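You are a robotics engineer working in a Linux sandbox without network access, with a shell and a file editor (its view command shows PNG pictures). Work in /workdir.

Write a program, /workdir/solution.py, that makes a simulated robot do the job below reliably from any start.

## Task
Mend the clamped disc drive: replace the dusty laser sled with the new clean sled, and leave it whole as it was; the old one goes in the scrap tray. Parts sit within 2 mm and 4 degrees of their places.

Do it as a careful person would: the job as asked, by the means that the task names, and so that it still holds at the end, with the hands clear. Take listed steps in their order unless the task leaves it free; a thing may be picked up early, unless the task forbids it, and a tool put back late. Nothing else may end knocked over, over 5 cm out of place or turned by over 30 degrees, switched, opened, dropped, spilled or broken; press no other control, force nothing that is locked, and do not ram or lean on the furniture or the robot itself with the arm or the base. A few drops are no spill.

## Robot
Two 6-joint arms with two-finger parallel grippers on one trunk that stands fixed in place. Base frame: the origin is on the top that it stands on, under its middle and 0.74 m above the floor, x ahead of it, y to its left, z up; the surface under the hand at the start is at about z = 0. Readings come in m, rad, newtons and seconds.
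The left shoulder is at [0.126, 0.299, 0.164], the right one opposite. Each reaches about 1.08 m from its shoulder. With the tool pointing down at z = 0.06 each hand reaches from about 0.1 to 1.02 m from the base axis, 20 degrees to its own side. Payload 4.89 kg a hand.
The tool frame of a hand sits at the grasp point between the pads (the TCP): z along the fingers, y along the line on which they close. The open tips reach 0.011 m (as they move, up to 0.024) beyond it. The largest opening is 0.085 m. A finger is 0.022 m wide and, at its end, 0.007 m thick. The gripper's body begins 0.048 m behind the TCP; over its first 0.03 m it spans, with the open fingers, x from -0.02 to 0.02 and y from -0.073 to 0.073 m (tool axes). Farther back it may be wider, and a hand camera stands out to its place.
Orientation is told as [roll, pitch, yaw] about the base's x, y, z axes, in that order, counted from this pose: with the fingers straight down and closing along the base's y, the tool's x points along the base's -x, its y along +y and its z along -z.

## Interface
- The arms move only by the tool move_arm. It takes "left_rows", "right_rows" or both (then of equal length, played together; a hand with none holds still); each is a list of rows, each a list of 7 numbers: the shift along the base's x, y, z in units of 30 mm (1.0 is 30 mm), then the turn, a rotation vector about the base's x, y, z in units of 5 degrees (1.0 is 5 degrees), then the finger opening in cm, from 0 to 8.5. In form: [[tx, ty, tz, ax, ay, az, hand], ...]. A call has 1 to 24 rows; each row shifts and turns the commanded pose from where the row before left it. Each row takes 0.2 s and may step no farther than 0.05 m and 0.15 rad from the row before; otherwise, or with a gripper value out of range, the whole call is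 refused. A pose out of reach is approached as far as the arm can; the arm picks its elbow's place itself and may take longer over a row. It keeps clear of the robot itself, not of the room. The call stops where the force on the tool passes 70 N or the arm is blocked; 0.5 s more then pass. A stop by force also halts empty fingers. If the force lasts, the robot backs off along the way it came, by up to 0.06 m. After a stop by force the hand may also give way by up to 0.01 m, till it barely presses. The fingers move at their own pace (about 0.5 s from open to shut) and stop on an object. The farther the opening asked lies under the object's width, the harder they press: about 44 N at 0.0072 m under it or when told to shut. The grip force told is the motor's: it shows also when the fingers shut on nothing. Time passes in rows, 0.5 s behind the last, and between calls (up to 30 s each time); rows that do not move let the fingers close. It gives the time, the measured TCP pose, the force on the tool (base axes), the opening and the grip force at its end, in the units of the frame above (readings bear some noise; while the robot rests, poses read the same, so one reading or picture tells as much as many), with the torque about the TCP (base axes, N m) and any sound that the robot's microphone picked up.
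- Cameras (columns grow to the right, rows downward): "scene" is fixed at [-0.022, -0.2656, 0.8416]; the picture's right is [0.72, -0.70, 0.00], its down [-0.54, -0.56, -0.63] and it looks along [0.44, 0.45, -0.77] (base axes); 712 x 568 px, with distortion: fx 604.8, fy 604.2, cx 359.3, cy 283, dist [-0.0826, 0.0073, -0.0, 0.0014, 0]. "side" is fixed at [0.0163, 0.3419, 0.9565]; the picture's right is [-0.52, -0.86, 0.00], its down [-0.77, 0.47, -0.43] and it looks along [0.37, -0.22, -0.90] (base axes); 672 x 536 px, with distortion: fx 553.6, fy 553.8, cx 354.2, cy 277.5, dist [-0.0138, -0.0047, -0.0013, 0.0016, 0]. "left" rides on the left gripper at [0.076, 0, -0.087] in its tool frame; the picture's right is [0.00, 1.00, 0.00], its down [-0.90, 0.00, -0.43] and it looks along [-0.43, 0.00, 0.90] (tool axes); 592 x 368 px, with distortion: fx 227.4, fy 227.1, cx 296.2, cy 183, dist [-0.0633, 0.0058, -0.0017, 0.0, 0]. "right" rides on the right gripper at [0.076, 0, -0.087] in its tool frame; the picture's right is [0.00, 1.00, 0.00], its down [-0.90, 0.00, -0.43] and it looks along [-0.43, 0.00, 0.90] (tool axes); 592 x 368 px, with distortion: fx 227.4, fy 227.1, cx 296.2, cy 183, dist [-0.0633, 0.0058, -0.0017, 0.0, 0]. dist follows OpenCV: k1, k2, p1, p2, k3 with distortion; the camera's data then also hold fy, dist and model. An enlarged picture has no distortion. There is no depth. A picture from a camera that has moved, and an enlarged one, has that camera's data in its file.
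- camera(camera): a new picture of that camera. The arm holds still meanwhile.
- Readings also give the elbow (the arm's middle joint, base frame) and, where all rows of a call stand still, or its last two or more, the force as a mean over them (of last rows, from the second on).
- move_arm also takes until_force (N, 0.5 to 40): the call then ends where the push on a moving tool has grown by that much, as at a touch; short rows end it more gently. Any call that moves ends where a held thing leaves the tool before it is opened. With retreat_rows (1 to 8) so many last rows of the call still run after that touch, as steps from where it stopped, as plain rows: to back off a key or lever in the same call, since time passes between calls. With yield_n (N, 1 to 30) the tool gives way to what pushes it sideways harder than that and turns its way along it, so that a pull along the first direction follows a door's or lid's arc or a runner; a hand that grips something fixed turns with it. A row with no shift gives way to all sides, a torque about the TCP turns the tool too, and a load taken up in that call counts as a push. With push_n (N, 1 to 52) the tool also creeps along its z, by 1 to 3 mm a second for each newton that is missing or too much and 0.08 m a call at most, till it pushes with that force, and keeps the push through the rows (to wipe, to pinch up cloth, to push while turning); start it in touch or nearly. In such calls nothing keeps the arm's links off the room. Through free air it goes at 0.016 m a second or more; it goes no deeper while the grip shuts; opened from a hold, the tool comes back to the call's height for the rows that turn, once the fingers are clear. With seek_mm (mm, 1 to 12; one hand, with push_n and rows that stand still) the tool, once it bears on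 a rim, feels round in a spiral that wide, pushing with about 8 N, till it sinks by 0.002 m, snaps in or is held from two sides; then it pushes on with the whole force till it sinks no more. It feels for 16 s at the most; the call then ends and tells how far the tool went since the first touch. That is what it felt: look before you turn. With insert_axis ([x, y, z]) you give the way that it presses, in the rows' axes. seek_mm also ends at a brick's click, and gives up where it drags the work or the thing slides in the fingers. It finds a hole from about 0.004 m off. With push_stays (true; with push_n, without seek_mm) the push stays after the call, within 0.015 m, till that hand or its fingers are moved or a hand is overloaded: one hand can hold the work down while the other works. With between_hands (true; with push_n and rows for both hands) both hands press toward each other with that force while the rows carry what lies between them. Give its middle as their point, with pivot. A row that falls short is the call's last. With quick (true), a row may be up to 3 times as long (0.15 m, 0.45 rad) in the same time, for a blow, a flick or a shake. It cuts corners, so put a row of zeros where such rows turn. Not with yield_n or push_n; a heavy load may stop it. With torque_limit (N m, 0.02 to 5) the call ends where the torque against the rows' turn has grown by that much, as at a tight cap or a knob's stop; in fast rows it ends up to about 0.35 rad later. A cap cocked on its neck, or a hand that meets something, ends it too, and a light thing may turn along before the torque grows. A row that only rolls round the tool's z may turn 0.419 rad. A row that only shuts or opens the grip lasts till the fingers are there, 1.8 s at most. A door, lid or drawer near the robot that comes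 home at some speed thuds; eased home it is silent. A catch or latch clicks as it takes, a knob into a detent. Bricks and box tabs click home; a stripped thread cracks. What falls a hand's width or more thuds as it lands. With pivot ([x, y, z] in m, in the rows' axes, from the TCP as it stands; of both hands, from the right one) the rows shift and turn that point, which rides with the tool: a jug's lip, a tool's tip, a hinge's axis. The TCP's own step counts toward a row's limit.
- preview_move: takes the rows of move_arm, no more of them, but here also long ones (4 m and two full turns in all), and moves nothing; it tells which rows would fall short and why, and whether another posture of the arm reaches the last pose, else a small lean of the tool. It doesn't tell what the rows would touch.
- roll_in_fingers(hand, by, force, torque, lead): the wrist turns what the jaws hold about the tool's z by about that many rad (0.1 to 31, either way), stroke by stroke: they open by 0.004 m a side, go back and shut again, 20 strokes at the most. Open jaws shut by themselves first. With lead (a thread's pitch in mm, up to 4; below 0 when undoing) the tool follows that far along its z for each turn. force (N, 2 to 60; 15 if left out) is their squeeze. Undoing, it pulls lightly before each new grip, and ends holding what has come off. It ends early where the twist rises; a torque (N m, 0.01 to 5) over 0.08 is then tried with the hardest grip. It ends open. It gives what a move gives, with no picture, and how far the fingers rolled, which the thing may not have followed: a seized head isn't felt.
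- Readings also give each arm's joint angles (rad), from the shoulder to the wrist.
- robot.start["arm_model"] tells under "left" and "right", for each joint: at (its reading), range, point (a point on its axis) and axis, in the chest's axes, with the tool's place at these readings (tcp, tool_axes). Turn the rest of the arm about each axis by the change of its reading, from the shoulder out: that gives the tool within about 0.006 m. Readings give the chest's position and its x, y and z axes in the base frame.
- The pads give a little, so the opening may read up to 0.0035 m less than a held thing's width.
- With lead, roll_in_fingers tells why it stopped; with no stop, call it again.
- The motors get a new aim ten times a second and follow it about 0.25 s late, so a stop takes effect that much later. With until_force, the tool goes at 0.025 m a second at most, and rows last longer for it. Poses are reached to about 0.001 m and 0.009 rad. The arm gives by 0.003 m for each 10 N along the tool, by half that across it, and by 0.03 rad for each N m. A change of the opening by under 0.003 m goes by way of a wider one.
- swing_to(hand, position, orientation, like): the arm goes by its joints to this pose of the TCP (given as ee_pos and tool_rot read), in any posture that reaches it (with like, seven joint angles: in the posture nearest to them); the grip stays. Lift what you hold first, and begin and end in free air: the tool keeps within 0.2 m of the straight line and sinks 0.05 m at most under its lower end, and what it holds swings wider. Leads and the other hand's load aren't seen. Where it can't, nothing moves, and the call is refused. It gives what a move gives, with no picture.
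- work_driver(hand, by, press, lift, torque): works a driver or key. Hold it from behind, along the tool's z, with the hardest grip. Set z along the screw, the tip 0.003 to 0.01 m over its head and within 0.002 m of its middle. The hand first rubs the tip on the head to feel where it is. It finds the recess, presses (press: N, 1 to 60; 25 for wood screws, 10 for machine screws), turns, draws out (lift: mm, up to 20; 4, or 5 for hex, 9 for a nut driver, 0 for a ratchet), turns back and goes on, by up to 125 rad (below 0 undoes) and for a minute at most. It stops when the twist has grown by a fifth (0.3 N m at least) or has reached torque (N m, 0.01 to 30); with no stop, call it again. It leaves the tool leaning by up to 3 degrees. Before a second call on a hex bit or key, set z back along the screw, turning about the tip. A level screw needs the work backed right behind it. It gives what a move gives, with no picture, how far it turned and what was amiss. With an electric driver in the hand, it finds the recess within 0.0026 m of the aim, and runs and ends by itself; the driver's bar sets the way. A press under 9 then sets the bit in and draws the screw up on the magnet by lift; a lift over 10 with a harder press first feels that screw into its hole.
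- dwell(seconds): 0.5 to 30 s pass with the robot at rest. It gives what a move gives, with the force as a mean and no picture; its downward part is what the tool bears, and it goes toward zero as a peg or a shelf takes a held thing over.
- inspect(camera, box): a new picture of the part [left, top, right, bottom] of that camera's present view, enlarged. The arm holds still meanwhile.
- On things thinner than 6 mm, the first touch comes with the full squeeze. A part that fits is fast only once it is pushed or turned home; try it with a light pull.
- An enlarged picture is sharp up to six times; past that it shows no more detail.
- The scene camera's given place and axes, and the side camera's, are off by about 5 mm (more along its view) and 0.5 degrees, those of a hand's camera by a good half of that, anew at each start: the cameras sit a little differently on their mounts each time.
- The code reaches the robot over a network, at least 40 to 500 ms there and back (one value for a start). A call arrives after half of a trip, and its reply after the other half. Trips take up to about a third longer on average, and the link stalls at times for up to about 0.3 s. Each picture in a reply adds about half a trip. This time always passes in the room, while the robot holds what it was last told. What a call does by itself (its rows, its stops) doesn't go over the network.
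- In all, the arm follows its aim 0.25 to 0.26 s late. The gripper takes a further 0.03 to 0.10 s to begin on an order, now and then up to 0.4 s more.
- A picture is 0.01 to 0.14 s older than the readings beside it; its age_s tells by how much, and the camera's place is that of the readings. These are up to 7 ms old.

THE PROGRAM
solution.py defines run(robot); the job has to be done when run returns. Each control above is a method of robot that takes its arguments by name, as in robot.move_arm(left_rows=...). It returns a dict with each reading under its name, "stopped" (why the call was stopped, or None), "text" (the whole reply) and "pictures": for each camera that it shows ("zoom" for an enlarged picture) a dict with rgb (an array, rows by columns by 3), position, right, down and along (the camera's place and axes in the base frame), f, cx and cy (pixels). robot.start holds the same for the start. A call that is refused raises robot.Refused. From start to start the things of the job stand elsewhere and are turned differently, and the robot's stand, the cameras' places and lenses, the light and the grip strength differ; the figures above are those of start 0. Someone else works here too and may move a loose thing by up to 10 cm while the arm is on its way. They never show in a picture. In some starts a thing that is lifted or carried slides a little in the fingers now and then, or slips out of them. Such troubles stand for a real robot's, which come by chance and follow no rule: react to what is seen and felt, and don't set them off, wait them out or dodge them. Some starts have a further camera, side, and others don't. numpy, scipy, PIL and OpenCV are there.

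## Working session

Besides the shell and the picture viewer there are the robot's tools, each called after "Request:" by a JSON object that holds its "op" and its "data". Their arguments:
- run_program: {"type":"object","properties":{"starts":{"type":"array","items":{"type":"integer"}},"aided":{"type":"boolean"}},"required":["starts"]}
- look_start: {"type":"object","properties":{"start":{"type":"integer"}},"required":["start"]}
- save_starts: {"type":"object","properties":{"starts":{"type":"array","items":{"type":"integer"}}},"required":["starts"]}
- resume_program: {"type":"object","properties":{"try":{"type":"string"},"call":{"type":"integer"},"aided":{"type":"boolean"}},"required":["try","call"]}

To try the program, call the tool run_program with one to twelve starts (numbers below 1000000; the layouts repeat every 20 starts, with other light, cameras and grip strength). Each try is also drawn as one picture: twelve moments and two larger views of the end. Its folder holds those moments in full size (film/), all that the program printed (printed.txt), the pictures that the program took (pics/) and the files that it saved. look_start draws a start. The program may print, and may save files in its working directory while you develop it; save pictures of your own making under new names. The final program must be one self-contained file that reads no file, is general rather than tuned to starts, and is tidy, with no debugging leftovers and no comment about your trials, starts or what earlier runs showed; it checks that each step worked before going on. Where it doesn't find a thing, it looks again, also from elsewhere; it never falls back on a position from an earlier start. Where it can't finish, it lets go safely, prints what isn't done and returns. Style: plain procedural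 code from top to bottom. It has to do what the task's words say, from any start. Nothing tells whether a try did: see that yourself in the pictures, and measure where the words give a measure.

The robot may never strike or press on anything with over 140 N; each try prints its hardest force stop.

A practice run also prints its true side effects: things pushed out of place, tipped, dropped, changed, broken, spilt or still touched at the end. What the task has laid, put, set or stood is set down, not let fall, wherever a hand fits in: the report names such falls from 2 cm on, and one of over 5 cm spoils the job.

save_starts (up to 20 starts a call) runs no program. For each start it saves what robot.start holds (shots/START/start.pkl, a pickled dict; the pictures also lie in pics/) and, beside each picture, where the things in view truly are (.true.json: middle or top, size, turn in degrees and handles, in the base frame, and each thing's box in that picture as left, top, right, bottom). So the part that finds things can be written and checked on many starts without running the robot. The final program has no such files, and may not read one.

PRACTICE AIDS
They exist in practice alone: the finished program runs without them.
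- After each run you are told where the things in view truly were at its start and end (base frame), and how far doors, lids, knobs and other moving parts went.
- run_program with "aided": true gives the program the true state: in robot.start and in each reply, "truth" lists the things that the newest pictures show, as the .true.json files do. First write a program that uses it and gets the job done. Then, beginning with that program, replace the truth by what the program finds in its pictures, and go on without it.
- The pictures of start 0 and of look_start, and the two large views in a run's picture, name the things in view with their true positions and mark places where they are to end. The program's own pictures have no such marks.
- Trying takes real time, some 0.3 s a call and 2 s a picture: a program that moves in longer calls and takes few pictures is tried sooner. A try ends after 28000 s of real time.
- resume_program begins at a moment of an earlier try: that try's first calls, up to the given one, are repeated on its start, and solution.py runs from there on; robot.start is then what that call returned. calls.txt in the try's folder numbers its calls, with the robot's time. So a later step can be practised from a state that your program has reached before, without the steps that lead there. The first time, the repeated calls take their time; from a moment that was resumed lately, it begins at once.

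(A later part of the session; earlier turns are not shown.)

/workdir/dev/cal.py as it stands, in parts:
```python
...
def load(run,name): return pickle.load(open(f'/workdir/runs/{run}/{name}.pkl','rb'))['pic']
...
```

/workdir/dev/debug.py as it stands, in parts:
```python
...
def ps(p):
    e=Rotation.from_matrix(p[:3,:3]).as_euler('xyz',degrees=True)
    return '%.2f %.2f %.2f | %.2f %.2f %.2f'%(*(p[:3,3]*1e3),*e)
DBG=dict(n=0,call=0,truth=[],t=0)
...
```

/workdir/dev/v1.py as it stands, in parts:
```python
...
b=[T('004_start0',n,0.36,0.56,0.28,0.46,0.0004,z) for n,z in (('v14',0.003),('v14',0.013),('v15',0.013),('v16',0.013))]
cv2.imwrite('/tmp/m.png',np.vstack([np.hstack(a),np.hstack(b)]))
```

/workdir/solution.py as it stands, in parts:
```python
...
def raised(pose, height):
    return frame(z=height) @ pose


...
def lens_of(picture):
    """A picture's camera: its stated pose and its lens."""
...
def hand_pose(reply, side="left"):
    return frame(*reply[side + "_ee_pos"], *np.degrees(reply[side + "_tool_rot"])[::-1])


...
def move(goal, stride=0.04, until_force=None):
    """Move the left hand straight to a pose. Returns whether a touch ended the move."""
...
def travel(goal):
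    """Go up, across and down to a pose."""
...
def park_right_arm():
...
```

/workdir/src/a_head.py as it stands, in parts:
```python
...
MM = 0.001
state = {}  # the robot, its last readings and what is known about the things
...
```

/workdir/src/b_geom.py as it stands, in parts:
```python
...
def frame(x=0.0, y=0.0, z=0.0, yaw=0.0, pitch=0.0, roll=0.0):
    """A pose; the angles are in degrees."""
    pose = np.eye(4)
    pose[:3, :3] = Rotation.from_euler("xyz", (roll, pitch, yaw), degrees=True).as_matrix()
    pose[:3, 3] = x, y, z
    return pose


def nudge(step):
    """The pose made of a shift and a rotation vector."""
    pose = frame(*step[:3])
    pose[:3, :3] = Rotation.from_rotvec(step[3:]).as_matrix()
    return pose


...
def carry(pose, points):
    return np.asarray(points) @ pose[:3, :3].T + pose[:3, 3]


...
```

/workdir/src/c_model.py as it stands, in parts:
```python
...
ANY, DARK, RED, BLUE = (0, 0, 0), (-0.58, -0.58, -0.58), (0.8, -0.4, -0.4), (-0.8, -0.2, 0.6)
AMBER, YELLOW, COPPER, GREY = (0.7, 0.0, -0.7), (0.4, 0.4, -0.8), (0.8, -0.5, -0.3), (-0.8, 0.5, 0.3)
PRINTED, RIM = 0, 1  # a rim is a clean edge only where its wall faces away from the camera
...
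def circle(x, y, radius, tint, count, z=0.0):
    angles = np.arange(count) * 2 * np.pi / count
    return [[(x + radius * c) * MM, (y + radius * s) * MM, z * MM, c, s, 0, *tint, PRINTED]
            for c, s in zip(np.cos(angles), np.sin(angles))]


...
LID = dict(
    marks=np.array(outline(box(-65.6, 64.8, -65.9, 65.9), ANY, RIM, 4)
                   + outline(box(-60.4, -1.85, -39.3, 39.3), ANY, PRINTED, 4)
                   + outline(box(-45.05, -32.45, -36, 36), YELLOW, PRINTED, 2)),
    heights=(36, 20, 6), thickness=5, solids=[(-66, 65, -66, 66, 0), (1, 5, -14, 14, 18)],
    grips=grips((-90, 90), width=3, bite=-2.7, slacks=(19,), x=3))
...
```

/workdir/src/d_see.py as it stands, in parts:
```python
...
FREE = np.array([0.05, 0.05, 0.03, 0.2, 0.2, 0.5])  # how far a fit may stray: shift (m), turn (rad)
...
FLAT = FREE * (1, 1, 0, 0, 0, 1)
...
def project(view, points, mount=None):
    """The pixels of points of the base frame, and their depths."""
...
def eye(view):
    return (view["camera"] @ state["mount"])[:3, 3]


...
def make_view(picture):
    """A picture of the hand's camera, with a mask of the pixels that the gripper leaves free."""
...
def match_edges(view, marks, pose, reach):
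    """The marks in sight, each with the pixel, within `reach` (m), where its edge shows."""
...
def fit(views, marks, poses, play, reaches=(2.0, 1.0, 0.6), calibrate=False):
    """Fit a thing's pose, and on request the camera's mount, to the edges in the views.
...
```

Request:
{"op": "run_program", "data": {"starts": [0], "aided": true}}

```text
start 0: the program ran to its end; ended at 451 s after 324 calls; force stops 0; side effects: none; picture: runs/010_start0/film.png
truly, at the start (base frame, m): clean sled middle [0.347, -0.157, 0.006], turned -115.0 degrees; taped drive lid middle [0.356, 0.172, 0.043], turned -90.0 degrees; drv scrap top [0.32, 0.345, 0.004], turned -90.0 degrees; leaflet middle [0.615, 0.044, 0.133], turned -91.0 degrees; scrap tray middle [0.32, 0.345, 0.013], turned -90.0 degrees
truly, at the end (base frame, m): clean sled middle [0.319, 0.172, 0.028], turned -89.0 degrees; taped drive lid middle [0.356, 0.172, 0.043], turned -90.0 degrees; dusty laser sled middle [0.32, 0.347, 0.007], turned -91.0 degrees; drv scrap top [0.32, 0.345, 0.004], turned -90.0 degrees; scrap tray middle [0.32, 0.345, 0.013], turned -90.0 degrees; leaflet middle [0.615, 0.044, 0.133], turned -91.0 degrees; intake grille middle [0.325, -0.56, 0.041], turned -90.0 degrees; fan motor middle [0.44, -0.544, 0.041], turned -90.0 degrees; lint filter middle [0.325, -0.61, 0.041], turned -90.0 degrees; nozzle grille middle [0.315, -0.66, 0.03], turned -90.0 degrees; heater coil middle [0.43, -0.645, 0.031], turned -90.0 degrees
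 (left hand): the force on the tool changed by as much as was asked; the comman
  set down True miss 0.17 -0.37 0.07 | -0.02 0.09 -0.01
  measure clean sled p76 318.43 172.52 29.99 | 0.99 2.61 1.00 (free 29.99 | 0.99 2.61 1.00) q 0.80 0.67 J0.80   TRUE [0.319, 0.172] yaw 1.0 tilt 0 z [0.025, 0.031]
  measure deck plate p78 464.21 336.01 18.76 | 0.00 0.00 -0.06 (free 18.76 | 0.46 -0.07 -0.06) q 1.00 1.00 J0.91 J0.92   TRUE [0.465, 0.336] yaw 0.0 tilt 0 z [0.011, 0.019]
PLAN deck plate t 348.1 #252 grip 0.00 0.00 14.80 | 0.00 0.00 0.00 64 to 334.79 172.42 32.69 | 0.00 0.00 -0.21
  picked p80 held 0.57 -0.11 -14.15 | -0.02 -0.22 -0.25  bias 0.15 0.01 -0.18 | -0.59 -0.70 0.10 gap 0.052 q 0.80 0.67 0.72
  in hand p81 change 0.18 -0.17 0.03 | 0.46 0.41 -0.03 SLID 0.02 -0.06 -0.18 | 0.46 0.37 -0.02 q 0.88   TRUE [0.336, 0.172] yaw 0.0 tilt 0 z [0.037, 0.046]
    #274 [0.3344, 0.1725, 0.0477] F [-0.3, 1.0, 0.7] gap 0.052 [] stopped in row 6 (left hand): the force on the tool changed by as much as was asked; the comman
  set down True miss 0.21 -0.12 0.86 | -0.36 -0.33 -0.04
  measure deck plate p83 334.87 172.91 32.73 | 0.00 0.00 -0.18 (free 32.70 | -0.33 0.00 -0.14) q 0.96 0.97 J0.83 J0.83   TRUE [0.335, 0.172] yaw 0.0 tilt 0 z [0.025, 0.033]
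  measure lid p85 418.68 -178.91 17.23 | 0.00 0.00 -0.32 (free 17.34 | 0.47 0.03 -0.31) q 0.97 0.99 J0.89 J0.86   TRUE [0.418, -0.18] yaw 0.0 tilt 0 z [0.013, 0.036]
PLAN lid t 394.7 #286 grip 3.00 0.00 26.76 | 0.00 0.00 90.00 22 to 355.97 172.66 35.16 | 0.00 0.00 -0.12
  picked p87 held -0.22 3.34 -26.51 | -0.02 -0.18 -90.11  bias 0.59 -0.28 0.89 | 0.25 0.40 0.09 gap 0.0028 q 0.83 0.64 0.98
  in hand p88 change 0.90 0.53 0.21 | -0.18 0.14 0.03 same q 0.98   TRUE [0.354, 0.172] yaw 0.0 tilt 0 z [0.043, 0.067]
    #310 [0.3595, 0.1726, 0.0628] F [-0.7, 0.0, -0.7] gap 0.0028 [] stopped in row 5 (left hand): the force on the tool changed by as much as was asked; the comman
    #312 [0.3596, 0.1725, 0.0626] F [-1.1, 0.1, 5.1] gap 0.0028 [] 
    #313 [0.3599, 0.1727, 0.0625] F [-4.2, -1.7, 8.0] gap 0.0028 [] 
    #314 [0.3599, 0.1728, 0.0625] F [-3.8, -0.6, 8.7] gap 0.0028 [] 
    #315 [0.359, 0.1725, 0.0616] F [-5.9, 0.2, 9.7] gap 0.0028 ['heard: snap'] 
  set down True miss -0.44 -0.44 -0.05 | -0.14 0.11 0.03
  measure lid p90 356.01 172.71 35.27 | 0.00 0.00 0.02 (free 35.26 | 0.74 0.15 -0.00) q 0.97 0.94 J0.91 J0.83   TRUE [0.356, 0.172] yaw 0.0 tilt 0 z [0.031, 0.054]
The drive is mended.
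END t 451.1 calls 324 pics 90 cpu 10
```

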